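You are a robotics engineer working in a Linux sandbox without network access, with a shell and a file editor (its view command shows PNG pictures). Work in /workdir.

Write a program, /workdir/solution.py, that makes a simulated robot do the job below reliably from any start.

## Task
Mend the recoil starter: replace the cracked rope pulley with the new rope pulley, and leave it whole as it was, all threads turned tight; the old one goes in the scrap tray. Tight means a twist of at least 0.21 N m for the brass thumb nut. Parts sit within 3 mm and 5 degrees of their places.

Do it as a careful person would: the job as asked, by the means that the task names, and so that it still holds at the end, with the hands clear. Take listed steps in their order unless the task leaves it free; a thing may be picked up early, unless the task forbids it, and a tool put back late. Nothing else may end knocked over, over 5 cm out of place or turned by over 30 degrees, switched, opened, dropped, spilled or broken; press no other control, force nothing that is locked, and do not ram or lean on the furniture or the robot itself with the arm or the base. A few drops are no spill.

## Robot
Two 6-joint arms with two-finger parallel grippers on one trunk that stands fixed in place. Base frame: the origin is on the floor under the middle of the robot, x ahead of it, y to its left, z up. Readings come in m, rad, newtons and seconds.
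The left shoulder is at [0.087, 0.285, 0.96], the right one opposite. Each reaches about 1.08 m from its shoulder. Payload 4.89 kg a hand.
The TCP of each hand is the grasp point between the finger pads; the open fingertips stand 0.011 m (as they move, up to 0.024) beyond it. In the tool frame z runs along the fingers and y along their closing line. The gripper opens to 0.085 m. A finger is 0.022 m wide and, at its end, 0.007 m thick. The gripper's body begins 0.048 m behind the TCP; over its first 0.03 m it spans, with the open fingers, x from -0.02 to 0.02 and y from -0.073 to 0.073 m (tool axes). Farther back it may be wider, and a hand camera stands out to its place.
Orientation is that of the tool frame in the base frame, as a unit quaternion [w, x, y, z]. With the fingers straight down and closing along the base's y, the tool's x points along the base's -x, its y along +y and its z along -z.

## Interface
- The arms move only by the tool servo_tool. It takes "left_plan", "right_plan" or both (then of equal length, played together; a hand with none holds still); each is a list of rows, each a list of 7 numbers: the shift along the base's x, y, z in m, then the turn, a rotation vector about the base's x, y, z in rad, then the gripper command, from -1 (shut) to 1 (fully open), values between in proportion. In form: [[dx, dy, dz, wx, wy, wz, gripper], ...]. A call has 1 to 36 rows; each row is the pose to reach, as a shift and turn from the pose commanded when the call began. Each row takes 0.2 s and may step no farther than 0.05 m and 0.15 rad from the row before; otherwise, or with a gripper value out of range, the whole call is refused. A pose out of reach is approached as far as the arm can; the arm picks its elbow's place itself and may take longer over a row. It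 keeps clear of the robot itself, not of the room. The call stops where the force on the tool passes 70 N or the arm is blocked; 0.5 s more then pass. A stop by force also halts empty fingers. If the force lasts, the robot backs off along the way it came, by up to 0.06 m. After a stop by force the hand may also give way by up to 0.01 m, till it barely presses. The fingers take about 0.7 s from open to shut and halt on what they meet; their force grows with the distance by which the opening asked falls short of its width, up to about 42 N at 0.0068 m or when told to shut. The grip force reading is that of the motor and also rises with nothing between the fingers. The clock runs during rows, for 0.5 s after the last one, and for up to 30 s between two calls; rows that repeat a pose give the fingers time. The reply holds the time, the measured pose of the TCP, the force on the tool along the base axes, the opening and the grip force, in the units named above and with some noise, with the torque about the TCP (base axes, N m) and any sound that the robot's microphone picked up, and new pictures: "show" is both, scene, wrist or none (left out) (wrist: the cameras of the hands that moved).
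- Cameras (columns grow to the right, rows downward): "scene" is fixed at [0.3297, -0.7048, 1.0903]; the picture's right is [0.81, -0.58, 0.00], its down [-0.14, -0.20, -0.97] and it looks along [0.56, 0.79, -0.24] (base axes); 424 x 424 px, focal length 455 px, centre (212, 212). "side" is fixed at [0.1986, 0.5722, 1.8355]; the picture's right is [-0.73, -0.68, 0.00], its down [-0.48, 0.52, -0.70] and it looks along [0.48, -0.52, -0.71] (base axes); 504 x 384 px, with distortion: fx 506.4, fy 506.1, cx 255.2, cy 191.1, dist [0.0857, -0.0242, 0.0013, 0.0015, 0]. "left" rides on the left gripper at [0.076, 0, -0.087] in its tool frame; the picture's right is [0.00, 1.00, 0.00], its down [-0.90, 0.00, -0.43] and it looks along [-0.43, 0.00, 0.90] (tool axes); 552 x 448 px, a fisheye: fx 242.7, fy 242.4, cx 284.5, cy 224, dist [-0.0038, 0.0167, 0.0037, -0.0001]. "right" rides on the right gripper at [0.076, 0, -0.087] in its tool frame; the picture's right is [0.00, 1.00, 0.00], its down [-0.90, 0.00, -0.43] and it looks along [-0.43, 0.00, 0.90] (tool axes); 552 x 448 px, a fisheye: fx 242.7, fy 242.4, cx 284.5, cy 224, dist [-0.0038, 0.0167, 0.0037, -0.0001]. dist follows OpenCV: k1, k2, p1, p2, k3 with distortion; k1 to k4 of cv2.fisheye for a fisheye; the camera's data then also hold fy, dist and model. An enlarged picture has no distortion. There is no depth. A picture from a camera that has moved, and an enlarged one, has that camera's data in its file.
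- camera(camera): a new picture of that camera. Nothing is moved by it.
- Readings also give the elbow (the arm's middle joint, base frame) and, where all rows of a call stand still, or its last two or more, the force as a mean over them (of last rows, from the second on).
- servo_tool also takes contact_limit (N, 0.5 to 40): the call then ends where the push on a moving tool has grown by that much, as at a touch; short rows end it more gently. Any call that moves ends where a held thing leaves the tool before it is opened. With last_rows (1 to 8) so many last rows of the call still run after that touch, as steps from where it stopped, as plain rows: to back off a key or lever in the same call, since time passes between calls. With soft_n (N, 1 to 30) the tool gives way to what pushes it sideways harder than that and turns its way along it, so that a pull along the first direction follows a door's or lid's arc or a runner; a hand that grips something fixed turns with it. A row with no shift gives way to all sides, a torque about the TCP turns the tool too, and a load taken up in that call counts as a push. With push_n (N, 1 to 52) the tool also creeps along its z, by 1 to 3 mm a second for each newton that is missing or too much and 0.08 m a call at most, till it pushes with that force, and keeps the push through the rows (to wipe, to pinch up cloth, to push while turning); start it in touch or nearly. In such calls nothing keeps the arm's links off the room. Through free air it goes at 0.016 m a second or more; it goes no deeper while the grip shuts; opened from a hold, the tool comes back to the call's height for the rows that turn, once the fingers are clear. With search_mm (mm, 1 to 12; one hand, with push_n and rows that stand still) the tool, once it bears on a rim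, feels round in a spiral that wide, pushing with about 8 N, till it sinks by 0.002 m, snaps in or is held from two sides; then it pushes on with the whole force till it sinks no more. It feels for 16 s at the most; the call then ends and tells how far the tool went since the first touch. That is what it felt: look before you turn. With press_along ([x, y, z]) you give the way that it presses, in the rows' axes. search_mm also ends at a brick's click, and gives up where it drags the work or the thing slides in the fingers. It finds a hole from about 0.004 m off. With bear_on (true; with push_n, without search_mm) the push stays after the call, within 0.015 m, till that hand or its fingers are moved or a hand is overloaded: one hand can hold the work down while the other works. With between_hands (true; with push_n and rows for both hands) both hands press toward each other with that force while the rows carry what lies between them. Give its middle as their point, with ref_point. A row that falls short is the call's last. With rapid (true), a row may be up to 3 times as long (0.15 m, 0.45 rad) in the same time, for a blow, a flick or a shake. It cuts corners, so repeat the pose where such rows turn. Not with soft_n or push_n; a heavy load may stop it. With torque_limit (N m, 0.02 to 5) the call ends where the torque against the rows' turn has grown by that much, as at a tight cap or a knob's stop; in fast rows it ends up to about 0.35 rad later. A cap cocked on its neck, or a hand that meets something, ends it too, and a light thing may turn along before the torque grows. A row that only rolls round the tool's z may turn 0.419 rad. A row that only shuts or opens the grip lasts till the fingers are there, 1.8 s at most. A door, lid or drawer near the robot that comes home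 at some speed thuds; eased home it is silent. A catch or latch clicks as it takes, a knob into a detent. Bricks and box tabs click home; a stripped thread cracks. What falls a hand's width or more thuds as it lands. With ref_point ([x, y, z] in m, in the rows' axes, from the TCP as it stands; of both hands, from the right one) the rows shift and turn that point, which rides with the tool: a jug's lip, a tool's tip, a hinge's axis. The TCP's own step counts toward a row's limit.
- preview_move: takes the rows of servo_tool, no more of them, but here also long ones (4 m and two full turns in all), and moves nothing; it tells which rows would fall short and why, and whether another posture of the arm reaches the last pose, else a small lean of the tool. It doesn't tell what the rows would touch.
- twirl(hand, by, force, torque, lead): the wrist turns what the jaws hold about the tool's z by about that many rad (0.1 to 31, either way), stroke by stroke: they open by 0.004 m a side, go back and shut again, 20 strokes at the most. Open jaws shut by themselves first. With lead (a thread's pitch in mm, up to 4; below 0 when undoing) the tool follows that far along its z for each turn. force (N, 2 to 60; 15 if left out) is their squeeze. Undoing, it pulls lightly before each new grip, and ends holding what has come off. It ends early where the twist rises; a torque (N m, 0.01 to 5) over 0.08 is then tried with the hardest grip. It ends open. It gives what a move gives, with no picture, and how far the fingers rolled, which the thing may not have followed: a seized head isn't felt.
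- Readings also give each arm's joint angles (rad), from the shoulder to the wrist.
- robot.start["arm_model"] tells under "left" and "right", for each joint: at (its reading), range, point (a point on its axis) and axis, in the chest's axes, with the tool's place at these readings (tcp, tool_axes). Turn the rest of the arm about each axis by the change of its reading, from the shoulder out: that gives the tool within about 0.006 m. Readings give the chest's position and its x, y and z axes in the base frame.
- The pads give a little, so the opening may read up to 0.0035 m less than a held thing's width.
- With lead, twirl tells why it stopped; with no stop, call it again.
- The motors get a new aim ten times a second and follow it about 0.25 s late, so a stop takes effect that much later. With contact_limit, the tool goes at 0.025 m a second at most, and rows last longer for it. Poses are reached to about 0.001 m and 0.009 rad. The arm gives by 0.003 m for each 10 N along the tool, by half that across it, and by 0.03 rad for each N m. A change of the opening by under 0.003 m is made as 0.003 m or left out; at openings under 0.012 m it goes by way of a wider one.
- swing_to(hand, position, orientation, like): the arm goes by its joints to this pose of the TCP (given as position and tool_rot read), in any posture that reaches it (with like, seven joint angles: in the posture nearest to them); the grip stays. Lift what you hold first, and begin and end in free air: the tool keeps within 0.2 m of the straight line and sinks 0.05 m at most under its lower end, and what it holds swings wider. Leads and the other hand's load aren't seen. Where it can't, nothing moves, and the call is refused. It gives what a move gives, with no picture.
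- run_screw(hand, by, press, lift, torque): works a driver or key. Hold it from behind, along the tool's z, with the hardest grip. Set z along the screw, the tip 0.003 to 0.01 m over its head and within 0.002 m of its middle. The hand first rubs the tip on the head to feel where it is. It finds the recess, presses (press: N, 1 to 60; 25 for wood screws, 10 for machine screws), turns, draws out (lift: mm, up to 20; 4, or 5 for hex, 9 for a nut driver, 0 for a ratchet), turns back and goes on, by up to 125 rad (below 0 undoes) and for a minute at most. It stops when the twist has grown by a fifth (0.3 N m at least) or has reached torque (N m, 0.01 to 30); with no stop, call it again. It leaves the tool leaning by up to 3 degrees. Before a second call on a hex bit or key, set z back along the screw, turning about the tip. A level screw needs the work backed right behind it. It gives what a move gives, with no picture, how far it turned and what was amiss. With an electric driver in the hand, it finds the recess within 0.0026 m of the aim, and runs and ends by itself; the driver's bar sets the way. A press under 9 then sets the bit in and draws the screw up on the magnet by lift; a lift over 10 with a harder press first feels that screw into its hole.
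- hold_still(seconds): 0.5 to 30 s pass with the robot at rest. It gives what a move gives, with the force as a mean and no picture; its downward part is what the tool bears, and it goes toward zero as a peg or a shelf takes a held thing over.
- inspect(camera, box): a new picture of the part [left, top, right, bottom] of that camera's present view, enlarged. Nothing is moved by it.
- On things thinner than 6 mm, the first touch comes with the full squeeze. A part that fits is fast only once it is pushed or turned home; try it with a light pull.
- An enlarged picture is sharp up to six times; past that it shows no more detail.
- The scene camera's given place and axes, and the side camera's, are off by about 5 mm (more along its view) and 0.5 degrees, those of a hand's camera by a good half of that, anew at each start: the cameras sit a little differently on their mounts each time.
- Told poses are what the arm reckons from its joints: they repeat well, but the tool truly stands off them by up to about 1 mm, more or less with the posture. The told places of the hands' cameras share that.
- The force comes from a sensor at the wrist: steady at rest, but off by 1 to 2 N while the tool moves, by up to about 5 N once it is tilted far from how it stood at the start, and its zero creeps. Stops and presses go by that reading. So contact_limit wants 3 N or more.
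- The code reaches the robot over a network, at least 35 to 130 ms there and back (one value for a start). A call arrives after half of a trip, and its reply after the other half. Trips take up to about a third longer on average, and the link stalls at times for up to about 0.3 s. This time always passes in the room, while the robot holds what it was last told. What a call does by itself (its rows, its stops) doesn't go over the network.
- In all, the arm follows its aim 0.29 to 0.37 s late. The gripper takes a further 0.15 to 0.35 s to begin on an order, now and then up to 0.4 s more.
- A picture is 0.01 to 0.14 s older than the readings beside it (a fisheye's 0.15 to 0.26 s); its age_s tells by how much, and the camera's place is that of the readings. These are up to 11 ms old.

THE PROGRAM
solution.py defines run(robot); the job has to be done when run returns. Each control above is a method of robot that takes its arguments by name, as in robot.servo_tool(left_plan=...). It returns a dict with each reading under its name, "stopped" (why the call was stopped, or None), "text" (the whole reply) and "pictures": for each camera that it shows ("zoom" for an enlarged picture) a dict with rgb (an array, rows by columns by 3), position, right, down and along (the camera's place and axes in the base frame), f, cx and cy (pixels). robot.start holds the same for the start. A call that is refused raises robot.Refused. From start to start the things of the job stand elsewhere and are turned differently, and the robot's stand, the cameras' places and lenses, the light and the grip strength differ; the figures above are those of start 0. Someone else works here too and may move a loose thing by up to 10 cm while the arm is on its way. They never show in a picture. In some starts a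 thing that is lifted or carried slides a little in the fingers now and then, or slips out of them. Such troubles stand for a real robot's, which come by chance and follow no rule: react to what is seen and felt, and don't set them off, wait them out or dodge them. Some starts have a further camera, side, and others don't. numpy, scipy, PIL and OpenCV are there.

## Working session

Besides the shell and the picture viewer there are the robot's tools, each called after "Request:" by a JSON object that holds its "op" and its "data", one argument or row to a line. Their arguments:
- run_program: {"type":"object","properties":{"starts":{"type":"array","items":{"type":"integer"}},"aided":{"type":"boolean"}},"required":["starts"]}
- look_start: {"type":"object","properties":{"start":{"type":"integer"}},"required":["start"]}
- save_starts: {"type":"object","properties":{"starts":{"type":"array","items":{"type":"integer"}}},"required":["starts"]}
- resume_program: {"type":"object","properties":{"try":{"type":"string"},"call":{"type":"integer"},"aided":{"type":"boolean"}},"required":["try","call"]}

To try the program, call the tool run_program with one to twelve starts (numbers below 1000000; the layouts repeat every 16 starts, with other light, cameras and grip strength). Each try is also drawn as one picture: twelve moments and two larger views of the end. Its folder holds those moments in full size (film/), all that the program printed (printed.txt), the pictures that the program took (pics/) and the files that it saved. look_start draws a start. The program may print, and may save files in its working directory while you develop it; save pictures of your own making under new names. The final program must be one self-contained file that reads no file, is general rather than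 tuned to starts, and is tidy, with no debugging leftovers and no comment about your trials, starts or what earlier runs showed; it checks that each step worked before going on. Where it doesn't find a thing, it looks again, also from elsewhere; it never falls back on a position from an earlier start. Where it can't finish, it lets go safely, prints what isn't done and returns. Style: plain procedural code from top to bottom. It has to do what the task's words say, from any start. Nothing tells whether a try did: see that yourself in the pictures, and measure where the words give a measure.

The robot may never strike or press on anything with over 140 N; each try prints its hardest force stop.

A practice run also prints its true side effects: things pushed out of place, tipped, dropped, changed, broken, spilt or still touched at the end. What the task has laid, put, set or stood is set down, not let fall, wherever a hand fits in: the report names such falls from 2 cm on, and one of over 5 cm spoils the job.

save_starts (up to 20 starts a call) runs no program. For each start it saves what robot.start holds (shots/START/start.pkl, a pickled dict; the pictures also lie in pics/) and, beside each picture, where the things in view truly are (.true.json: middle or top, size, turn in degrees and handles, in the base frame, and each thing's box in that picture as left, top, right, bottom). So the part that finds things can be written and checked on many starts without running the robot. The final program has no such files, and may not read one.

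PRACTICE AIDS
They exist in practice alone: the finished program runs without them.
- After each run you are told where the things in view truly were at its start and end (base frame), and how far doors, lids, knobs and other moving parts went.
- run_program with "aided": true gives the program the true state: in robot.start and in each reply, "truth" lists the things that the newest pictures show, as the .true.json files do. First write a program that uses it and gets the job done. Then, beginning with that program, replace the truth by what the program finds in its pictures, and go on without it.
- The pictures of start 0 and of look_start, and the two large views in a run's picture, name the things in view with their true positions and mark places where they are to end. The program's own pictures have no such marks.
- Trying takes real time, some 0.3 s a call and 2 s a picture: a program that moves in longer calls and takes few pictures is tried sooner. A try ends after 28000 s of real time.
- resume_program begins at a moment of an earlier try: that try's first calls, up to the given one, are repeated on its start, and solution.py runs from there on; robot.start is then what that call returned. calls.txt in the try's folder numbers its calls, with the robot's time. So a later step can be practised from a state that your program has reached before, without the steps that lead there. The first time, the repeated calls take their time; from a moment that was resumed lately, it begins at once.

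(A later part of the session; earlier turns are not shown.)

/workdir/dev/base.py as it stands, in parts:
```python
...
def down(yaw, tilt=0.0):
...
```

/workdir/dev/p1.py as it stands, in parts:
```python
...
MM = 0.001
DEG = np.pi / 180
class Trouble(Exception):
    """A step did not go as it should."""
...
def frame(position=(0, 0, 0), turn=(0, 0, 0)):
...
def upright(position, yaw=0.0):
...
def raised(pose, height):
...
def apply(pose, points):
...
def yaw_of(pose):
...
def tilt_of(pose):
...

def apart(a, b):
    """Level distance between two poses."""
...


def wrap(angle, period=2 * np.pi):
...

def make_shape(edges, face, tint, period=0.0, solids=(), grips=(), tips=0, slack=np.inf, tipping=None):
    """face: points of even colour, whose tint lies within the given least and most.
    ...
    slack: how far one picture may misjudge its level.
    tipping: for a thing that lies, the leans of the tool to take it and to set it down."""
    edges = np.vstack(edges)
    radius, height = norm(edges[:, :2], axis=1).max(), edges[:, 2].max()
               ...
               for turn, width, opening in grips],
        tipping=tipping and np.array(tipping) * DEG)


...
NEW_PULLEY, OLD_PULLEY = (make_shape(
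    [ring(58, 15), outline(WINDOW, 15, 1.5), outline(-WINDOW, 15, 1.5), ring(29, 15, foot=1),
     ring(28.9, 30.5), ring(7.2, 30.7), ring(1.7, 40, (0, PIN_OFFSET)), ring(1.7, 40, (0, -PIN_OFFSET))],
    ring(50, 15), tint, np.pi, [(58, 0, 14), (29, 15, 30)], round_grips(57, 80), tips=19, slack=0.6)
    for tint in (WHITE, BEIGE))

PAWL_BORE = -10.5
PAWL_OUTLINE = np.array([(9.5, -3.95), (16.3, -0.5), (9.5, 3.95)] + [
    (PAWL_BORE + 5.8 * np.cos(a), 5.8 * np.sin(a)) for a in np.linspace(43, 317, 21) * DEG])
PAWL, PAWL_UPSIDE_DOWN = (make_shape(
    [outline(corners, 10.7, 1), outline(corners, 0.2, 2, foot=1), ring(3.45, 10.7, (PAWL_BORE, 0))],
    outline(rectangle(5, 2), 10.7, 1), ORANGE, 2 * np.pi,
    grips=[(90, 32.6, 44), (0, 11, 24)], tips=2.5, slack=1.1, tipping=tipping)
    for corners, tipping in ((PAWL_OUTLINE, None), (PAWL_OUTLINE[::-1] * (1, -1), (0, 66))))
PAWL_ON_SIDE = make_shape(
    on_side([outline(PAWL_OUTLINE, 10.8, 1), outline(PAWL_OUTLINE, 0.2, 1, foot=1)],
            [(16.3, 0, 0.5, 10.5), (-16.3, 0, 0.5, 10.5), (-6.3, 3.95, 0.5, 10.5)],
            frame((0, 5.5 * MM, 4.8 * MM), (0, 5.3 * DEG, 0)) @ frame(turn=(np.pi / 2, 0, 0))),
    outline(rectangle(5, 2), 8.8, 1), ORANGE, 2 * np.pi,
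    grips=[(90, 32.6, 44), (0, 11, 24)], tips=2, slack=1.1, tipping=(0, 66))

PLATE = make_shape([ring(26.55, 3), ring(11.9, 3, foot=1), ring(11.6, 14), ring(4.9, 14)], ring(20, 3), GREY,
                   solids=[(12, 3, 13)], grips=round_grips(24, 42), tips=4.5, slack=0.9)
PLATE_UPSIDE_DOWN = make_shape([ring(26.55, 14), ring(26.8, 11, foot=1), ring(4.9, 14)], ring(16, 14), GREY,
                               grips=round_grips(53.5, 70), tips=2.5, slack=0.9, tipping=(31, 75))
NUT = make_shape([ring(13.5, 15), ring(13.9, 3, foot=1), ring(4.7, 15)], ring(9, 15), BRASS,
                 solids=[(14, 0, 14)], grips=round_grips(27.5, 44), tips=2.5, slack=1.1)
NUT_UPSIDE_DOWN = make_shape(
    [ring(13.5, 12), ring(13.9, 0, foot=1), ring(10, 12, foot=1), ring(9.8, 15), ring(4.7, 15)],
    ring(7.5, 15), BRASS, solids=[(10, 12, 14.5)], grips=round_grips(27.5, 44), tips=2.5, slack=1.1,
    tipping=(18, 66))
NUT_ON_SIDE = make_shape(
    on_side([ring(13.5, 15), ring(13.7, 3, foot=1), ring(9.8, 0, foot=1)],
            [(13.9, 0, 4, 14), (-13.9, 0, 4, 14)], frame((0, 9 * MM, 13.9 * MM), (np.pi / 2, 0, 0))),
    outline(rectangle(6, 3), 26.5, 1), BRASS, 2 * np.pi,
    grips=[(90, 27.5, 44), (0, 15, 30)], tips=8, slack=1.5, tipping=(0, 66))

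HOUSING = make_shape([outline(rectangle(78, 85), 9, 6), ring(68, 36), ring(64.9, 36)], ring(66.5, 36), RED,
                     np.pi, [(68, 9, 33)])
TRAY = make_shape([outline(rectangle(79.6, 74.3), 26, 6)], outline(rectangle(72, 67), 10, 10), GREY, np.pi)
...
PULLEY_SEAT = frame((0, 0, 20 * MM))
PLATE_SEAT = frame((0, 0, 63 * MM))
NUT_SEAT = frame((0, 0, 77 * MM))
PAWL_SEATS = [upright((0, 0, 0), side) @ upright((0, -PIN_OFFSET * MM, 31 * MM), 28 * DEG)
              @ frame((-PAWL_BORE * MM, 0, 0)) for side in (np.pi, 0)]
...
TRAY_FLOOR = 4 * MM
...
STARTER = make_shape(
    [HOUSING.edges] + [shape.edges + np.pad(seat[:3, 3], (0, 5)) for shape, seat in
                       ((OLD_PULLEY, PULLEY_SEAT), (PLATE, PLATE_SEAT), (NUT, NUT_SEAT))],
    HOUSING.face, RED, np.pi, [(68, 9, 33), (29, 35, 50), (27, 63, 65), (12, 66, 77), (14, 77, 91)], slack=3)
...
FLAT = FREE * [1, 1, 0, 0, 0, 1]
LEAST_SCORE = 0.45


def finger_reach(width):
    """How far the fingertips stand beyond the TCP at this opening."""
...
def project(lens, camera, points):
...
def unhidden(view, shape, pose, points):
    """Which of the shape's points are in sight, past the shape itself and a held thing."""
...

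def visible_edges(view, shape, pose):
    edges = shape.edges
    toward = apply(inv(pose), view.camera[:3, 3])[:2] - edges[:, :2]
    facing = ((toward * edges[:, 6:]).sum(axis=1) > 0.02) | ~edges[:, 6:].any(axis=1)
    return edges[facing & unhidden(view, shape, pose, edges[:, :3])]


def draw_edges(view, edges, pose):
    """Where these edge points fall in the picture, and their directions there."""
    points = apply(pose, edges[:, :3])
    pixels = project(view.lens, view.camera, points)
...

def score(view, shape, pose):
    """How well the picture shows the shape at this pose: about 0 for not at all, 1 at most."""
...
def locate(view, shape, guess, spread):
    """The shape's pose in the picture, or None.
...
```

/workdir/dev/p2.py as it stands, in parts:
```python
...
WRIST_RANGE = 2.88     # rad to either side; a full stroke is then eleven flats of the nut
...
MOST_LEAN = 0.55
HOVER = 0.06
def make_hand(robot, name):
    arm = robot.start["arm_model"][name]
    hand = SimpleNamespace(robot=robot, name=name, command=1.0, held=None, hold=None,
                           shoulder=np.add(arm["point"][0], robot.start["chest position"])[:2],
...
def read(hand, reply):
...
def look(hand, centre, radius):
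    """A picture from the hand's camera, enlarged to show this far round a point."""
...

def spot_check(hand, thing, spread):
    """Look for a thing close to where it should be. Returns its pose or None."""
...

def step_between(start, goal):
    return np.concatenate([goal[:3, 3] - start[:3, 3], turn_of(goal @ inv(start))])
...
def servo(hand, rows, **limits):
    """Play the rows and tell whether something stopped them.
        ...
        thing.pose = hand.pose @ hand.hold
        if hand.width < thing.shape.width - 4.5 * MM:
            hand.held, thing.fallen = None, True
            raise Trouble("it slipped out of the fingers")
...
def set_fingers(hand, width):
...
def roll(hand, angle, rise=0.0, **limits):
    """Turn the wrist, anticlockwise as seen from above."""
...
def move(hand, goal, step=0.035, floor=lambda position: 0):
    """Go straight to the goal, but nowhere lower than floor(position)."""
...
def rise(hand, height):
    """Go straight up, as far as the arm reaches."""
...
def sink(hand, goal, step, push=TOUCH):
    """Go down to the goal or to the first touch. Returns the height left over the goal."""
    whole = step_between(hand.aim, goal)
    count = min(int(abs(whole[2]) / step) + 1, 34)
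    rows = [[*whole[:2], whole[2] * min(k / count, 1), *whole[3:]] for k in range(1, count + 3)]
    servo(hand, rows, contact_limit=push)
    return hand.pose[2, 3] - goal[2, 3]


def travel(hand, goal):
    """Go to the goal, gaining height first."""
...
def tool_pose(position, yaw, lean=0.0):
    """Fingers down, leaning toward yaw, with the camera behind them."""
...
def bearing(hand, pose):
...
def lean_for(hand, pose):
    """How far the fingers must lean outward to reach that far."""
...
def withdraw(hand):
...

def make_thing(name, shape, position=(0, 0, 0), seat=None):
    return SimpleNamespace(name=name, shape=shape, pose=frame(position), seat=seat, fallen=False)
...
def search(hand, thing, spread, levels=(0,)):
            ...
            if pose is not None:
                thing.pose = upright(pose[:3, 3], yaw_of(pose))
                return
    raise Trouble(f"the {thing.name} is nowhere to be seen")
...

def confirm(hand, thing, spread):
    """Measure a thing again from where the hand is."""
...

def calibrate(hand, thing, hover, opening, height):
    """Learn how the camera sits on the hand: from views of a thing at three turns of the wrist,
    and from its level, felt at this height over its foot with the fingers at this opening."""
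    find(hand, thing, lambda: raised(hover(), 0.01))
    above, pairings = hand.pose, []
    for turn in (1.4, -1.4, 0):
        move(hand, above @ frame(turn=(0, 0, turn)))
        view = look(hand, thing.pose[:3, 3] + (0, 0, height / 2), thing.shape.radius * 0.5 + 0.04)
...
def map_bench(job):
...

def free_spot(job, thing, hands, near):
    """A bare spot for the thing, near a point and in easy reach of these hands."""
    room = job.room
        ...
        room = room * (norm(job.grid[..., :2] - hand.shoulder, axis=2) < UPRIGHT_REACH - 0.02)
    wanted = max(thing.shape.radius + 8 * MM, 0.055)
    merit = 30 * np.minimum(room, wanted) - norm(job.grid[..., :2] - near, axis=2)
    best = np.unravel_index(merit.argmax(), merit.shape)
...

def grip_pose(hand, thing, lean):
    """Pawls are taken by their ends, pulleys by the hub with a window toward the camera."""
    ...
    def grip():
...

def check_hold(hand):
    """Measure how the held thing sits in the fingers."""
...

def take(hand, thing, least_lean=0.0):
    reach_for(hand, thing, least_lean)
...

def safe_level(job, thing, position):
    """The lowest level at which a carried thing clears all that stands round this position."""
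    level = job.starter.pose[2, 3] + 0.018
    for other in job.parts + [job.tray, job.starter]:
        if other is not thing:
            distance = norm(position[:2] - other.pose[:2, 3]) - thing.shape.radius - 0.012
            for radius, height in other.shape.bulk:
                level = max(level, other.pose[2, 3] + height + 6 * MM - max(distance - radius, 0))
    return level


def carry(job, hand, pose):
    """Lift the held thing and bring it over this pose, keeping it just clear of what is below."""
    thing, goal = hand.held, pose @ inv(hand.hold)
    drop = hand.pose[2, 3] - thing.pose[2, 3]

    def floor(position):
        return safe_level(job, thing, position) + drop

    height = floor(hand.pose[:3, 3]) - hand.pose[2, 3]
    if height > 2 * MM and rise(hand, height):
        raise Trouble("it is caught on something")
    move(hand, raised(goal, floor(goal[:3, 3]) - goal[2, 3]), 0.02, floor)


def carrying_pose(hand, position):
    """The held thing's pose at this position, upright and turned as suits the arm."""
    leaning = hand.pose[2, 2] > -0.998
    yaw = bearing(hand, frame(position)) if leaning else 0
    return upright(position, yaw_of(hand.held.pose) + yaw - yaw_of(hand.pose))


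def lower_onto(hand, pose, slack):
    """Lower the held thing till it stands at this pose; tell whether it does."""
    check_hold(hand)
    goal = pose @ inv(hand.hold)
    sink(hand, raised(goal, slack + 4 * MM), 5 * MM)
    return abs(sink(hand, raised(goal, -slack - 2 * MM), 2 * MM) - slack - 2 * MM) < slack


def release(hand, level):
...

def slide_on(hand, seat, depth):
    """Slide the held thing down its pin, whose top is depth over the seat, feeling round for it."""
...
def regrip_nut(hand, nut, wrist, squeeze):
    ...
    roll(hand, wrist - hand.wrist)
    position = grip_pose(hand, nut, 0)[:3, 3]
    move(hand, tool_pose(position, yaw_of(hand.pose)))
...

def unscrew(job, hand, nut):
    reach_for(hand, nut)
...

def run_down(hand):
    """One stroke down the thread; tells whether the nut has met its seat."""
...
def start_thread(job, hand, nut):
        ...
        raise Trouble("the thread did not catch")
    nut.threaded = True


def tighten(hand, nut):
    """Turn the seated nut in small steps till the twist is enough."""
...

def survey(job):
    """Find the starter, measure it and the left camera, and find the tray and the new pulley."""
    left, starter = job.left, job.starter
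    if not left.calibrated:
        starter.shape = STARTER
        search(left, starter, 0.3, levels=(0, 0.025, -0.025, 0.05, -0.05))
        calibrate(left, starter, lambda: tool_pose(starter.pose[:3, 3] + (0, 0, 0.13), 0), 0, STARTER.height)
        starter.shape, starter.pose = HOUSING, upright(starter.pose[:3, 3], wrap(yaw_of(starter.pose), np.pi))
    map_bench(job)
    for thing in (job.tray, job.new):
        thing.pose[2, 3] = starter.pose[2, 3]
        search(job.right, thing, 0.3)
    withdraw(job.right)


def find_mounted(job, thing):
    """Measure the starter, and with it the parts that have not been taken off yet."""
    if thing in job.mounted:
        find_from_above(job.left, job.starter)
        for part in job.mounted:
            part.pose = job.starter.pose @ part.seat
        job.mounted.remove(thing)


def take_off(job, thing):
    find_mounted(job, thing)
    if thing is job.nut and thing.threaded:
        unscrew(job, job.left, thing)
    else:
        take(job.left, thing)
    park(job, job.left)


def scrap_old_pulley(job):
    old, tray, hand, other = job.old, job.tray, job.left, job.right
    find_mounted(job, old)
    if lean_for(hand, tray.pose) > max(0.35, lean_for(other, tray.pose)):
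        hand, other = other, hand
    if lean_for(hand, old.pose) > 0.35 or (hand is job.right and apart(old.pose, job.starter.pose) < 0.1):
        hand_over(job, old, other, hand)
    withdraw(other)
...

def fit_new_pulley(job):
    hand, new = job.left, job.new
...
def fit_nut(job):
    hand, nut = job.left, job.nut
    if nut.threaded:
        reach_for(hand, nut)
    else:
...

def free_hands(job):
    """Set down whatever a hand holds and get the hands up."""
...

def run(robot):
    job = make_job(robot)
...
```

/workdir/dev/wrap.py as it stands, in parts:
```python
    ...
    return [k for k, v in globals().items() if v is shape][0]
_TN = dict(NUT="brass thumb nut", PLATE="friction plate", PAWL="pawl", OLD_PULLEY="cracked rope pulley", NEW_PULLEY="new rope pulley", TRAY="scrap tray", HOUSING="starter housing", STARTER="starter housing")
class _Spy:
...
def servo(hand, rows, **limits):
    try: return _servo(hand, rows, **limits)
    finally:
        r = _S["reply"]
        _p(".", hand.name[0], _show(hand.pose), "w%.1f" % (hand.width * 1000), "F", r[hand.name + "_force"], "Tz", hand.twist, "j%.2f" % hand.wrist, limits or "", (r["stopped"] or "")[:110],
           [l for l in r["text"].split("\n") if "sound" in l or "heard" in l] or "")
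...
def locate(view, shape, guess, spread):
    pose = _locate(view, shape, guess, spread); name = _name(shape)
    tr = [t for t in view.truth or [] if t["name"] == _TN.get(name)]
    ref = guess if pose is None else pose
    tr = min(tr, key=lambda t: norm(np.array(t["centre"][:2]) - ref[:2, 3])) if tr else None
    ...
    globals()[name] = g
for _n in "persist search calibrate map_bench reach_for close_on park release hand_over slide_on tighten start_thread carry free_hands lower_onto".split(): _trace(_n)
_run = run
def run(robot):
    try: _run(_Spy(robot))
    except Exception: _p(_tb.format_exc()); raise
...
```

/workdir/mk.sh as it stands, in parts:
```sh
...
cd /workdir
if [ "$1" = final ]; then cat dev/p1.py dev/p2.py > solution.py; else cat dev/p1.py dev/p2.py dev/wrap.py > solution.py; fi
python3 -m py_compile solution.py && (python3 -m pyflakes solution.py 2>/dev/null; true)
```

View /tmp/v.png

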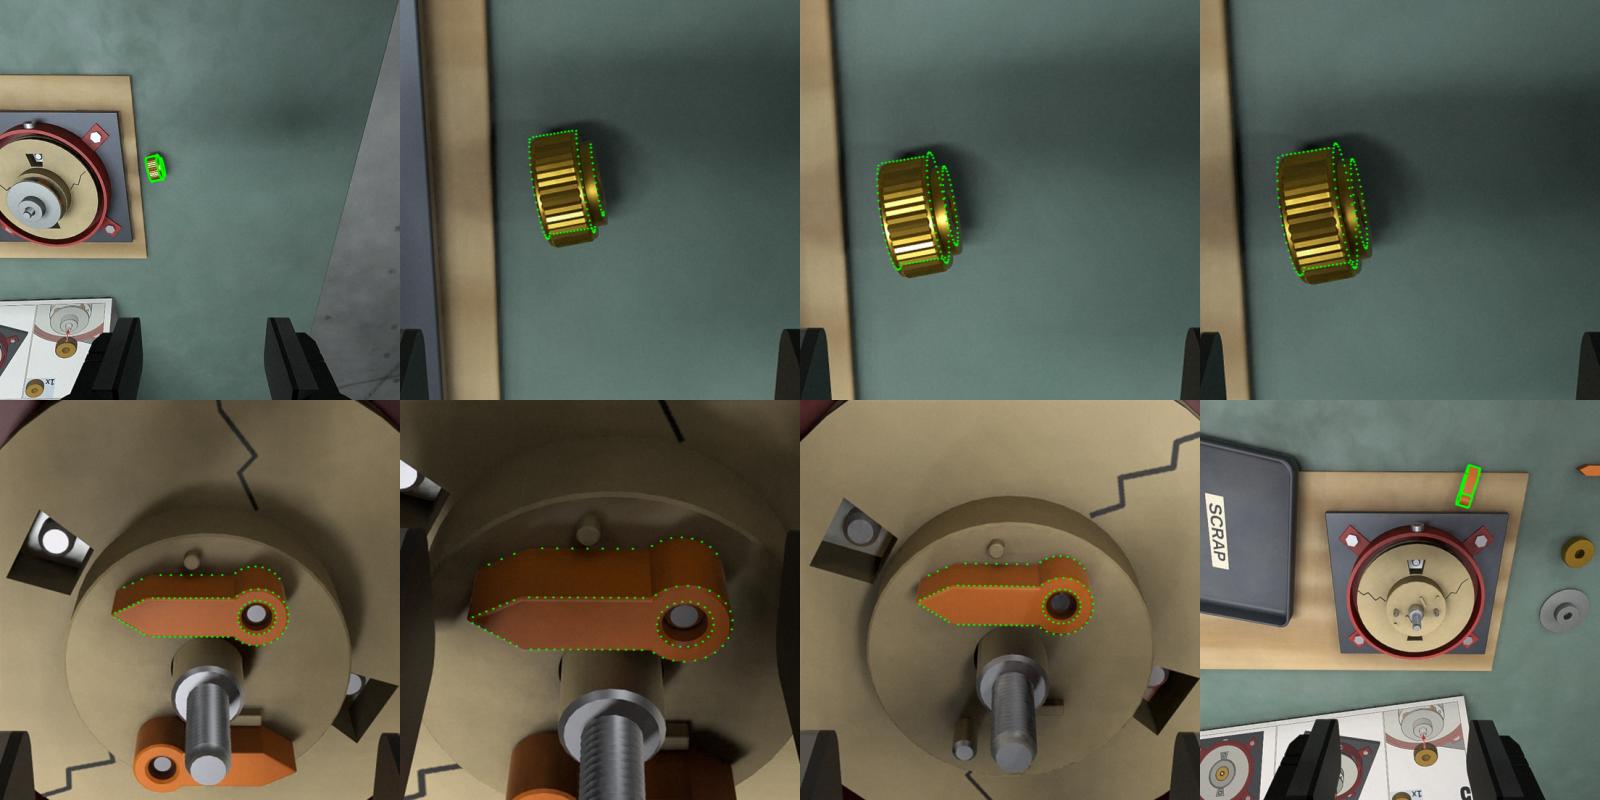

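```bash
cd /workdir && python3 - <<'E'
def edit(path):
    global s,P
    P=path; s=open(path).read()
def rep(x,y):
    global s
    assert s.count(x)==1,(s.count(x),x)
    s=s.replace(x,y)
def between(a,b,new):
    global s
    i=s.index(a); j=s.index(b,i); s=s[:i]+new+s[j:]
def done(): open(P,'w').write(s)

edit('dev/p1.py')
rep('''def make_shape(edges, face, tint, period=0.0, solids=(), grips=(), tips=0, slack=np.inf, tipping=None):''',
'''def make_shape(edges, face, tint, period=0.0, solids=(), grips=(), tips=0, slack=np.inf, tipping=(), axle=0):''')
rep('''    tipping: for a thing that lies, the leans of the tool to take it and to set it down."""''',
'''    tipping: for a thing that lies, the leans of the tool to take it and to set it down.
    axle: for a cylinder that lies along y, the height of its axis."""''')
rep("        tipping=tipping and np.array(tipping) * DEG)","        tipping=[lean * DEG for lean in tipping], axle=axle * MM)")
rep("((PAWL_OUTLINE, None),","((PAWL_OUTLINE, ()),")
rep("grips=[(90, 32.6, 44), (0, 11, 24)], tips=2.5,","grips=PAWL_GRIPS, tips=2.5,")
rep("grips=[(90, 32.6, 44), (0, 11, 24)], tips=2,","grips=PAWL_GRIPS, tips=1,")
rep("PAWL_BORE = -10.5\n","PAWL_BORE = -10.5\nPAWL_GRIPS = [(90, 32.6, 44), (0, 10, 24)]\n")
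rep("tips=8, slack=1.5, tipping=(0, 66))","tips=8, slack=1.5, tipping=(0, 66), axle=13.9)")
between("def visible_edges(","def draw_edges(",'''def visible_edges(view, shape, pose):
    edges, eye = shape.edges, apply(inv(pose), view.camera[:3, 3])
    if shape.axle:
        spin = frame((0, 0, shape.axle), (0, np.arctan2(eye[0], eye[2]), 0)) @ frame((0, 0, -shape.axle))
        edges = np.column_stack([apply(spin, edges[:, :3]), edges[:, 3:6] @ spin[:3, :3].T, edges[:, 6:]])
    facing = (((eye[:2] - edges[:, :2]) * edges[:, 6:]).sum(axis=1) > 0.02) | ~edges[:, 6:].any(axis=1)
    return edges[facing & unhidden(view, shape, pose, edges[:, :3])]


''')
rep('''def apart(a, b):''','''def levelled(pose):
    return upright(pose[:3, 3], yaw_of(pose))


def apart(a, b):''')
done()

edit('dev/p2.py')
rep("command=1.0, held=None, hold=None,","command=1.0, grip=None, held=None, hold=None,")
between("def spot_check(","def step_between(",'''def look_at(hand, thing, spread):
    middle = apply(thing.pose, np.array([0, 0, min(thing.shape.height, 0.04) / 2]))
    return look(hand, middle, thing.shape.radius + spread)


def spot_check(hand, thing, spread):
    """Look for a thing close to where it should be. Returns its pose or None."""
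    return locate(look_at(hand, thing, spread), thing.shape, thing.pose, spread)


''')
rep('''        if hand.width < thing.shape.width - 4.5 * MM:
            hand.held, thing.fallen = None, True''','''        if hand.width < hand.grip.width - 4.5 * MM:
            hand.held, thing.lost = None, True''')
between("    whole = step_between(hand.aim, goal)\n    count = min(int(abs(whole[2])","    servo(hand, rows, contact_limit=push)",'''    whole = step_between(hand.aim, goal)
    turning = int(norm(whole[3:]) / 0.14) + 1
    count = int(np.clip(abs(whole[2]) / step + 1, turning, 34))
    rows = [whole * np.minimum(k / np.array([turning, turning, count] + [turning] * 3), 1)
            for k in range(1, count + 3)]
''')
between("def make_thing(","def confirm(",'''SEARCH_PLACES = (0, 0), (0, 0.15), (0, -0.15), (-0.12, 0), (0.08, 0.1), (0.08, -0.1), (0, 0.3), (0, -0.3)


def make_thing(name, shapes, position=(0, 0, 0), seat=None):
    """shapes: the ways in which it may lie, the upright one first."""
    return SimpleNamespace(name=name, shapes=shapes, shape=shapes[0], pose=frame(position),
                           seat=seat, mounted=seat is not None, lost=False)


def overlook(hand, position, radius):
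    """A picture from high over a place, or from as near to that as the arm gets."""
    out = position[:2] - (0.08, 0) - hand.shoulder
    over = hand.shoulder + out * min(1, 0.82 / norm(out))
    travel(hand, tool_pose((*over, position[2] + 0.25), 0, 0.2))
    return look(hand, position, radius)


def above(hand, thing):
    lean = min(lean_for(hand, thing.pose), MOST_LEAN)
    return tool_pose(thing.pose[:3, 3] + (0, 0, 0.145), bearing(hand, thing.pose) if lean else 0, lean)


def recognise(job, view, thing, guesses, spread):
    """Take the likeliest of all ways in which the thing may lie. Returns its score."""
    for twin in job.pawls:
        if thing in job.pawls and twin is not thing:
            pixels = project(view.lens, view.camera, apply(twin.pose, twin.shape.edges[:, :3]))
            cv2.fillConvexPoly(view.image, cv2.convexHull(pixels.astype(np.int32)), 0)
    best = 0.0
    for shape in thing.shapes:
        for guess in guesses:
            pose = locate(view, shape, guess, spread)
            if pose is not None and tilt_of(pose) < 30 * DEG and score(view, shape, pose) > best:
                best, thing.shape, thing.pose = score(view, shape, pose), shape, pose
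    return best


def search(job, hand, thing, spread):
    """Look widely for a thing, from one place after another, and check it from close by."""
    start = upright((*thing.pose[:2, 3], job.starter.pose[2, 3]), yaw_of(thing.pose))
    levels = [0] if np.isinf(thing.shape.slack) else [0, 0.025, 0.05, 0.075]
    if thing.shape is STARTER:
        levels = [0, 0.025, -0.025, 0.05, -0.05]
    for place in SEARCH_PLACES:
        guess = frame((*place, 0)) @ start
        view = overlook(hand, guess[:3, 3], spread)
        if recognise(job, view, thing, [raised(guess, level) for level in levels], spread):
            travel(hand, above(hand, thing))
            if recognise(job, look_at(hand, thing, 0.03), thing, [levelled(thing.pose)], 0.03) > SURE_SCORE:
                return
    thing.pose = start
    raise Trouble(f"the {thing.name} is nowhere to be seen")


def find(job, hand, thing, hover):
    """Bring the hand to hover(), which follows the thing's pose, and measure the thing from there."""
    for _ in range(4):
        travel(hand, hover())
        pose = spot_check(hand, thing, 0.02)
        if pose is None:
            search(job, hand, thing, 0.16)
            continue
        thing.pose = pose
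        if apart(hand.pose, hover()) < 0.015:
            return
    raise Trouble(f"the {thing.name} cannot be made out from close by")


def find_from_above(job, hand, thing):
    find(job, hand, thing, lambda: above(hand, thing))


''')
rep("def calibrate(hand, thing, hover, opening, height):","def calibrate(job, hand, thing, hover, opening, height):")
rep("    find(hand, thing, lambda: raised(hover(), 0.01))\n    above, pairings = hand.pose, []","    find(job, hand, thing, lambda: raised(hover(), 0.01))\n    start, pairings = hand.pose, []")
rep("move(hand, above @ frame(turn=(0, 0, turn)))","move(hand, start @ frame(turn=(0, 0, turn)))")
rep("    thing.pose = upright(pose[:3, 3], yaw_of(pose))\n    hand.correction","    thing.pose = levelled(pose)\n    hand.correction")
rep("def free_spot(job, thing, hands, near):","def free_spot(job, thing, hands, near, wanted):")
rep('''    """A bare spot for the thing, near a point and in easy reach of these hands."""''','''    """A spot for the thing that is bare this far round, near a point and in easy reach of these hands."""''')
rep("    wanted = max(thing.shape.radius + 8 * MM, 0.055)\n","")
between("def grip_pose(","def check_hold(",'''def grip_pose(hand, thing, grip, lean):
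    """The tool's pose in this grip. A thing that lies is held near the fingers' lower edge."""
    shape, outward = thing.shape, bearing(hand, thing.pose)
    if shape.period > np.pi:
        yaw = yaw_of(thing.pose) + grip.turn
        if abs(wrap(yaw - outward)) > 2.7:
            yaw += np.pi
    elif lean:
        yaw = outward + grip.turn
    else:
        yaw = wrap(grip.turn + (yaw_of(thing.pose) if shape.period else 0), np.pi)
    pads = thing.pose[:3, 3] + (0, 0, shape.tips + 4 * MM + 0.011 * np.sin(lean))
    pose = tool_pose(pads, outward, lean) @ upright((0, 0, 4 * MM - finger_reach(grip.width)), outward - yaw)
    if shape.tipping and not lean:
        pose = pose @ frame((5 * MM, 0, 0))
    if tilt_of(thing.pose) > 6 * DEG:
        pose = thing.pose @ inv(levelled(thing.pose)) @ pose
    return pose


def reach_for(job, hand, thing, least_lean=0.0):
    """Bring the open fingers round a thing, trying one grip after another till they find room,
    and see that it is still between them."""
    def goal():
        shape = thing.shape
        hand.grip = shape.grips[choice % len(shape.grips)]
        lean = max(lean_for(hand, thing.pose), least_lean, *shape.tipping[:choice == 0])
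        if lean > MOST_LEAN:
            raise Trouble(f"it is too far for the {hand.name} hand")
        return grip_pose(hand, thing, hand.grip, lean)

    def hover():
        return raised(goal(), HOVER)

    if thing.lost:
        search(job, hand, thing, 0.16)
    for choice in range(4):
        if not hand.calibrated:
            calibrate(job, hand, thing, hover, thing.shape.grips[0].opening, 15 * MM)
        find(job, hand, thing, hover)
        set_fingers(hand, hand.grip.opening)
        move(hand, raised(goal(), 0.045))
        short = sink(hand, goal(), 5 * MM)
        if short < 4 * MM:
            break
        rise(hand, HOVER - short)
    else:
        raise Trouble("the fingers find no room round it")
    pose = spot_check(hand, thing, 8 * MM)
    if pose is None or apart(pose, thing.pose) > (hand.grip.opening - hand.grip.width) / 3:
        raise Trouble("it is no longer between the fingers")
    level = hand.pose[2, 3] + (2 * MM if short > 1.5 * MM else -short)
    thing.pose = pose
    move(hand, raised(goal(), level - goal()[2, 3]))


def close_on(hand, thing, squeeze=8 * MM):
    set_fingers(hand, hand.grip.width - squeeze)
    if abs(hand.width - hand.grip.width) > 3 * MM:
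        set_fingers(hand, hand.grip.opening)
        raise Trouble("the fingers did not close on it properly")
    hand.held, hand.hold, thing.lost = thing, inv(hand.pose) @ thing.pose, False


''')
between("def take(","def slide_on(",'''def safe_level(job, thing, position):
    """The lowest level at which a carried thing clears all that stands round this position."""
    level = job.starter.pose[2, 3] + 0.018
    for other in job.parts + [job.tray, job.starter]:
        if other is not thing:
            distance = norm(position[:2] - other.pose[:2, 3]) - thing.shape.radius - 0.025
            for radius, height in other.shape.bulk:
                level = max(level, other.pose[2, 3] + height + 8 * MM - max(distance - radius, 0))
    return level


def carry(job, hand, pose):
    """Lift the held thing and bring it over this pose, keeping it just clear of what is below."""
    thing, goal = hand.held, pose @ inv(hand.hold)
    thing.mounted = False
    drop = hand.pose[2, 3] - thing.pose[2, 3] + thing.shape.radius * np.sin(tilt_of(thing.pose))

    def floor(position):
        return safe_level(job, thing, position) + drop

    height = floor(hand.pose[:3, 3]) - hand.pose[2, 3]
    if height > 2 * MM and rise(hand, height):
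        raise Trouble("it is caught on something")
    move(hand, raised(goal, floor(goal[:3, 3]) - goal[2, 3]), 0.015, floor)


def carrying_pose(hand, position, yaw=0.0):
    """The held thing's pose at this position, level and turned so that the tool has this yaw or,
    where the tool leans, so that it leans outward."""
    tool = upright(position) @ inv(hand.hold)
    if tool[2, 2] > -0.998:
        return upright(position, bearing(hand, frame(position)) - np.arctan2(tool[1, 2], tool[0, 2]))
    return upright(position, yaw - yaw_of(tool))


def lower_onto(hand, pose, slack):
    """Lower the held thing till it stands at this pose; tell whether it does."""
    for _ in range(2):
        check_hold(hand)
        goal = pose @ inv(hand.hold)
        sink(hand, raised(goal, slack + 4 * MM), 5 * MM)
        if abs(sink(hand, raised(goal, -slack - 2 * MM), 2 * MM) - slack - 2 * MM) < slack:
            return True
    return False


def release(hand, level):
    """Let go, back off and see that the thing stands at this level as it was set."""
    thing, hand.held = hand.held, None
    set_fingers(hand, hand.grip.opening)
    rise(hand, HOVER)
    thing.pose = upright((*thing.pose[:2, 3], level), yaw_of(thing.pose))
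    confirm(hand, thing, 0.015)


def beside_starter(job):
    return job.starter.pose[:2, 3] + (-0.04, 0.15)


def park(job, hand, hands=()):
    """Set the held thing on the bench, on the hand's side or where all these hands reach it.
    A thing that lies is set aslant, where the wrist can come at it from every side."""
    thing = hand.held
    near = beside_starter(job) if hand is job.left and not hands else thing.pose[:2, 3] * (1, 0.5)
    place = free_spot(job, thing, hands or [hand], near, max(thing.shape.radius + 8 * MM, 0.055))
    spot = carrying_pose(hand, place, np.pi / 4 if thing.shape.tipping else 0)
    carry(job, hand, spot)
    if not lower_onto(hand, spot, 4 * MM):
        job.obstacles.append(make_thing("obstacle", [NUT], place))
        raise Trouble("the spot on the bench is not free")
    release(hand, place[2])


def tip_over(job, hand):
    """Turn the held thing past its balance on the bench, so that it settles on its next face.
    Tells whether its hold is fit for that."""
    thing, shape = hand.held, hand.held.shape
    if not shape.tipping or hand.grip is not shape.grips[0]:
        return False
    goal = tool_pose((0, 0, 0), np.pi / 2, -shape.tipping[1])
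    up = (goal @ hand.hold)[2, :3]
    if up[2] > np.cos(sum(shape.tipping) - 0.12) or (shape.period and up[1] > -0.8):
        return False
    place = free_spot(job, thing, [hand], beside_starter(job), 0.075)
    carry(job, hand, carrying_pose(hand, place, np.pi / 2))
    check_hold(hand)
    points = apply(goal @ hand.hold, shape.edges[:, :3])
    goal[:3, 3] = place - (*points[:, :2].mean(axis=0), points[:, 2].min())
    travel(hand, raised(goal, 0.04))
    sink(hand, raised(goal, 8 * MM), 5 * MM)
    sink(hand, raised(goal, -6 * MM), 2 * MM)
    hand.held, thing.lost = None, True
    set_fingers(hand, hand.grip.opening)
    move(hand, tool_pose(place + (0, 0, 0.12), np.pi / 2))
    return True


def take(job, hand, thing, least_lean=0.0):
    """Take the thing upright and by its usual width, first setting it right on the bench if need be."""
    for _ in range(8):
        reach_for(job, hand, thing, least_lean)
        close_on(hand, thing)
        if thing.shape is thing.shapes[0] and hand.grip.width == thing.shape.grips[0].width:
            return
        if not tip_over(job, hand):
            park(job, hand)
    raise Trouble("it cannot be stood upright")


def hand_over(job, thing, giver, taker):
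    map_bench(job)
    withdraw(taker)
    take(job, giver, thing)
    park(job, giver, [giver, taker])
    withdraw(giver)


def fetch(job, thing, seat):
    """Take the thing and carry it over its seat, given in the housing's frame. Returns the seat."""
    hand, period = job.left, thing.shapes[0].period

    def seat_pose():
        pose = job.starter.pose @ seat
        turn = yaw_of(thing.pose) - yaw_of(hand.pose) - yaw_of(pose)
        return pose @ upright((0, 0, 0), turn - wrap(turn, period) if period else turn)

    if not thing.lost:
        find_from_above(job, hand, job.starter)
    take(job, hand, thing)
    carry(job, hand, seat_pose())
    confirm(hand, job.starter, 8 * MM)
    return seat_pose()


''')
rep("position = grip_pose(hand, nut, 0)[:3, 3]","position = grip_pose(hand, levelled_nut, hand.grip, 0)[:3, 3]" if 0 else "position = grip_pose(hand, nut, hand.grip, 0)[:3, 3]")
between("def unscrew(","def run_down(",'''def reach_for_nut(job, hand, nut):
    reach_for(job, hand, nut)
    job.starter.pose = upright((*nut.pose[:2, 3], job.starter.pose[2, 3]), yaw_of(job.starter.pose))


def unscrew(job, hand, nut):
    reach_for_nut(job, hand, nut)
    for _ in range(12):
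        recentre(job, nut)
        regrip_nut(hand, nut, -WRIST_RANGE, 8 * MM)
        roll(hand, STROKE, PITCH * STROKE / (2 * np.pi) + 0.7 * MM)
        if not holds_fast(hand):
            return
    raise Trouble("it does not come off")


''')
rep("    nut.threaded = True\n\n\ndef tighten","    nut.mounted = True\n\n\ndef tighten")
between("def survey(","def fit_new_pulley(",'''def survey(job):
    """Find the starter, measure it and the left camera, and find the tray and the new pulley."""
    left, starter = job.left, job.starter
    if not left.calibrated:
        search(job, left, starter, 0.3)
        calibrate(job, left, starter, lambda: tool_pose(starter.pose[:3, 3] + (0, 0, 0.13), 0), 0, STARTER.height)
        starter.shapes, starter.shape = [HOUSING], HOUSING
        starter.pose = upright(starter.pose[:3, 3], wrap(yaw_of(starter.pose), np.pi))
    map_bench(job)
    withdraw(left)
    for thing in (job.tray, job.new):
        search(job, job.right, thing, 0.3)
    withdraw(job.right)


def find_mounted(job, thing):
    """Measure the starter, and with it the parts that have not been taken off yet."""
    if thing.mounted:
        find_from_above(job, job.left, job.starter)
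        for part in job.parts:
            if part.mounted:
                part.pose = job.starter.pose @ part.seat


def take_off(job, thing):
    find_mounted(job, thing)
    if thing is job.nut and thing.mounted:
        unscrew(job, job.left, thing)
    else:
        take(job, job.left, thing)
    park(job, job.left)


def scrap_old_pulley(job):
    old, tray, hand, other = job.old, job.tray, job.left, job.right
    find_mounted(job, old)
    if lean_for(hand, tray.pose) > max(0.35, lean_for(other, tray.pose)):
        hand, other = other, hand
    if lean_for(hand, old.pose) > 0.35 or (hand is job.right and apart(old.pose, job.starter.pose) < 0.1):
        hand_over(job, old, other, hand)
    withdraw(other)
    if not old.lost:
        find_from_above(job, hand, tray)
    take(job, hand, old, lean_for(hand, tray.pose))
    carry(job, hand, carrying_pose(hand, tray.pose[:3, 3]))
    confirm(hand, tray, 0.012)
    floor = carrying_pose(hand, tray.pose[:3, 3] + (0, 0, TRAY_FLOOR))
    if not lower_onto(hand, floor, 5 * MM):
        raise Trouble("it does not reach the tray's floor")
    release(hand, floor[2, 3])
    confirm(hand, tray, 0.012)
    if apart(tray.pose, old.pose) > 0.025:
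        raise Trouble("it is not in the tray")


''')
rep('''    if nut.threaded:
        reach_for(hand, nut)''','''    if nut.mounted:
        reach_for_nut(job, hand, nut)''')
between("def free_hands(","def run(",'''def free_hand(job, hand):
    """Set down whatever the hand holds and get the hand up."""
    for _ in range(3):
        if hand.held and not hand.held.mounted:
            attempt(job, "set it down", park, hand)
    if hand.held and not hand.held.mounted:
        sink(hand, raised(hand.pose, -0.15), 5 * MM)
        hand.held.lost = True
    hand.held = None
    if hand.pose[2, 3] < job.starter.pose[2, 3] + 0.125:
        set_fingers(hand, max(hand.width + 0.012, 0.04))
        rise(hand, job.starter.pose[2, 3] + 0.13 - hand.pose[2, 3])


def attempt(job, name, step, *arguments):
    """Do a step and tell whether it went well."""
    try:
        step(job, *arguments)
        return True
    except (Trouble, job.robot.Refused) as trouble:
        print(f"Trying to {name}: {trouble}.")
        return False


def persist(job, name, step, *arguments):
    """Do a step, beginning it again after any trouble. Tells whether it got done."""
    for _ in range(8):
        if attempt(job, name, step, *arguments):
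            return True
        for hand in (job.left, job.right):
            attempt(job, f"free the {hand.name} hand", free_hand, hand)
    return False


def make_job(robot):
    job = SimpleNamespace(robot=robot, left=make_hand(robot, "left"), right=make_hand(robot, "right"),
                          obstacles=[])
    ahead = np.array([0.85, 0, 0.75])
    job.starter = make_thing("starter", [STARTER], ahead + (0, 0.2, 0))
    job.tray = make_thing("scrap tray", [TRAY], ahead + (0, -0.1, 0))
    job.new = make_thing("new pulley", [NEW_PULLEY], ahead + (0, -0.15, 0))
    job.old = make_thing("cracked pulley", [OLD_PULLEY], seat=PULLEY_SEAT)
    job.nut = make_thing("thumb nut", [NUT, NUT_ON_SIDE, NUT_UPSIDE_DOWN], seat=NUT_SEAT)
    job.plate = make_thing("friction plate", [PLATE, PLATE_UPSIDE_DOWN], seat=PLATE_SEAT)
    job.pawls = [make_thing(f"{name} pawl", [PAWL, PAWL_ON_SIDE, PAWL_UPSIDE_DOWN], seat=PULLEY_SEAT @ seat)
                 for name, seat in zip(("near", "far"), PAWL_SEATS)]
    job.parts = [job.new, job.old, job.nut, job.plate, *job.pawls]
    return job


''')
done()
edit('dev/p1.py'); rep("LEAST_SCORE = 0.45\n","LEAST_SCORE = 0.45\nSURE_SCORE = 0.55\n"); done()

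edit('dev/wrap.py')
rep('_TN = dict(NUT=','_TN = dict(NUT_ON_SIDE="brass thumb nut", NUT_UPSIDE_DOWN="brass thumb nut", PLATE_UPSIDE_DOWN="friction plate", PAWL_ON_SIDE="pawl", PAWL_UPSIDE_DOWN="pawl", NUT=')
rep('''    try: return _servo(hand, rows, **limits)
''','''    try:
        if _S.get("drop") and hand.held and _S["drop"][0] == _S["leg"]:
            k = int(_S["drop"][1] * (len(rows) - 2)) + 1; _S["drop"] = None
            _p("!! INJECTED DROP", hand.held.name, "row", k, "of", len(rows))
            plan = [[*map(float, r), min(hand.command + 0.6, 1) if i >= k - 2 else hand.command] for i, r in enumerate((rows + [rows[-1]] * 3)[:k + 3][:36])]
            read(hand, hand.robot.servo_tool(**{hand.name + "_plan": plan})); hand.aim = hand.pose
            hand.robot.hold_still(seconds=1.5); rows = np.zeros((2, 6))
        _S["leg"] = _S.get("leg", 0) + 1
        return _servo(hand, rows, **limits)
''')
rep('r[hand.name + "_force"]','r.get(hand.name + "_force")')
rep('(r["stopped"] or "")[:110]','(r.get("stopped") or "")[:110]')
rep('''for _n in "persist search calibrate map_bench reach_for close_on park release hand_over slide_on tighten start_thread carry free_hands lower_onto".split(): _trace(_n)''',
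'''_DROPS = {}
_carry = carry
def carry(job, hand, pose):
    name = hand.held.name; seen = _S.setdefault("seen", {}); key = (name, _S.get("step"))
    if key not in seen and _DROPS.get(name.split()[-1], 0) > _S["rng"].random():
        _S["drop"] = (1, _S["rng"].random() * 0.6) if _S["rng"].random() < 0.7 else (0, 0.99)
    seen[key] = 1; _S["leg"] = 0
    try: return _carry(job, hand, pose)
    finally: _S["drop"] = None
_persist = persist
def persist(job, name, *a):
    _S["step"] = name; return _persist(job, name, *a)
_recognise = recognise
def recognise(job, view, thing, *a):
    _S["quiet"] = True; s = _recognise(job, view, thing, *a); _S["quiet"] = False
    tr = [t for t in view.truth or [] if t["name"] == _TN.get(_name(thing.shape))]
    _p("recognise", _name(thing.shape), _show(thing.pose), "s%.2f" % s, "true", *["(%.0f %.0f %.0f y%.0f t%.0f)" % (t["centre"][0] * 1000, t["centre"][1] * 1000, t["foot_top_z"][0] * 1000, t["yaw"], t["tilt"]) for t in tr])
    _VIEWS.append(dict(n=view.n, png=cv2.imencode(".png", view.lens["rgb"])[1], lens={k: v for k, v in view.lens.items() if k != "rgb"}, camera=view.camera, tool=view.tool, width=view.width,
                       held=None, shape=_name(thing.shape), guess=a[0][0], spread=a[1], pose=thing.pose if s else None, truth=min(tr, key=lambda t: norm(np.array(t["centre"][:2]) - thing.pose[:2, 3])) if tr else None, wide=True))
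    return s
for _n in "persist search calibrate map_bench reach_for close_on park release hand_over slide_on tighten start_thread carry free_hand lower_onto tip_over take".split(): _trace(_n)''')
rep('''name = _name(shape)
''','''name = _name(shape)
    if _S.get("quiet"): return pose
''')
rep("    try: _run(_Spy(robot))","    _S[\"rng\"] = np.random.default_rng(int(abs(robot.start[\"left_position\"][0]) * 1e4 + robot.start[\"pictures\"][\"left\"][\"rgb\"].sum() % 1000))\n    try: _run(_Spy(robot))")
done()
E
sed -i 's/^_DROPS = .*/_DROPS = dict(nut=1, plate=1, pawl=1, pulley=0)/' dev/wrap.py; ./mk.sh; grep -n "threaded\|\.mounted\|shape\.width\|shape\.opening\|fallen" dev/p2.py; export OMP_NUM_THREADS=1; python3 - <<'E'
import sys; sys.path[:0]=['dev','tools']
from v import *
for d in load('runs/019_start3'):
    if d.n in (89,91,98,105) and d.shape=='NUT':
        v=mkview(d); t=d.truth
        g=upright((t['centre'][0]+0.003,t['centre'][1]-0.002,t['foot_top_z'][0]+0.008),0)
        sh=NUT_ON_SIDE; p=locate(v,sh,g,0.02 if d.spread<0.1 else 0.16); print(d.n,show(p),p is not None and '%.2f'%score(v,sh,p))
E
```

```text
392:    thing.mounted = False
546:    """Let go of the threaded nut, turn the wrist back to this angle and take the nut again.
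606:    nut.mounted = True
643:    if thing.mounted:
646:            if part.mounted:
652:    if thing is job.nut and thing.mounted:
713:    if nut.mounted:
734:        if hand.held and not hand.held.mounted:
736:    if hand.held and not hand.held.mounted:
89 [833.2, 308.8, 746.0, 'y11.1 t0.0'] 0.58
91 [834.6, 308.4, 742.8, 'y12.2 t0.0'] 0.55
98 [832.5, 308.8, 746.0, 'y11.1 t0.0'] 0.64
105 [832.3, 308.5, 746.0, 'y10.9 t0.0'] 0.60
```

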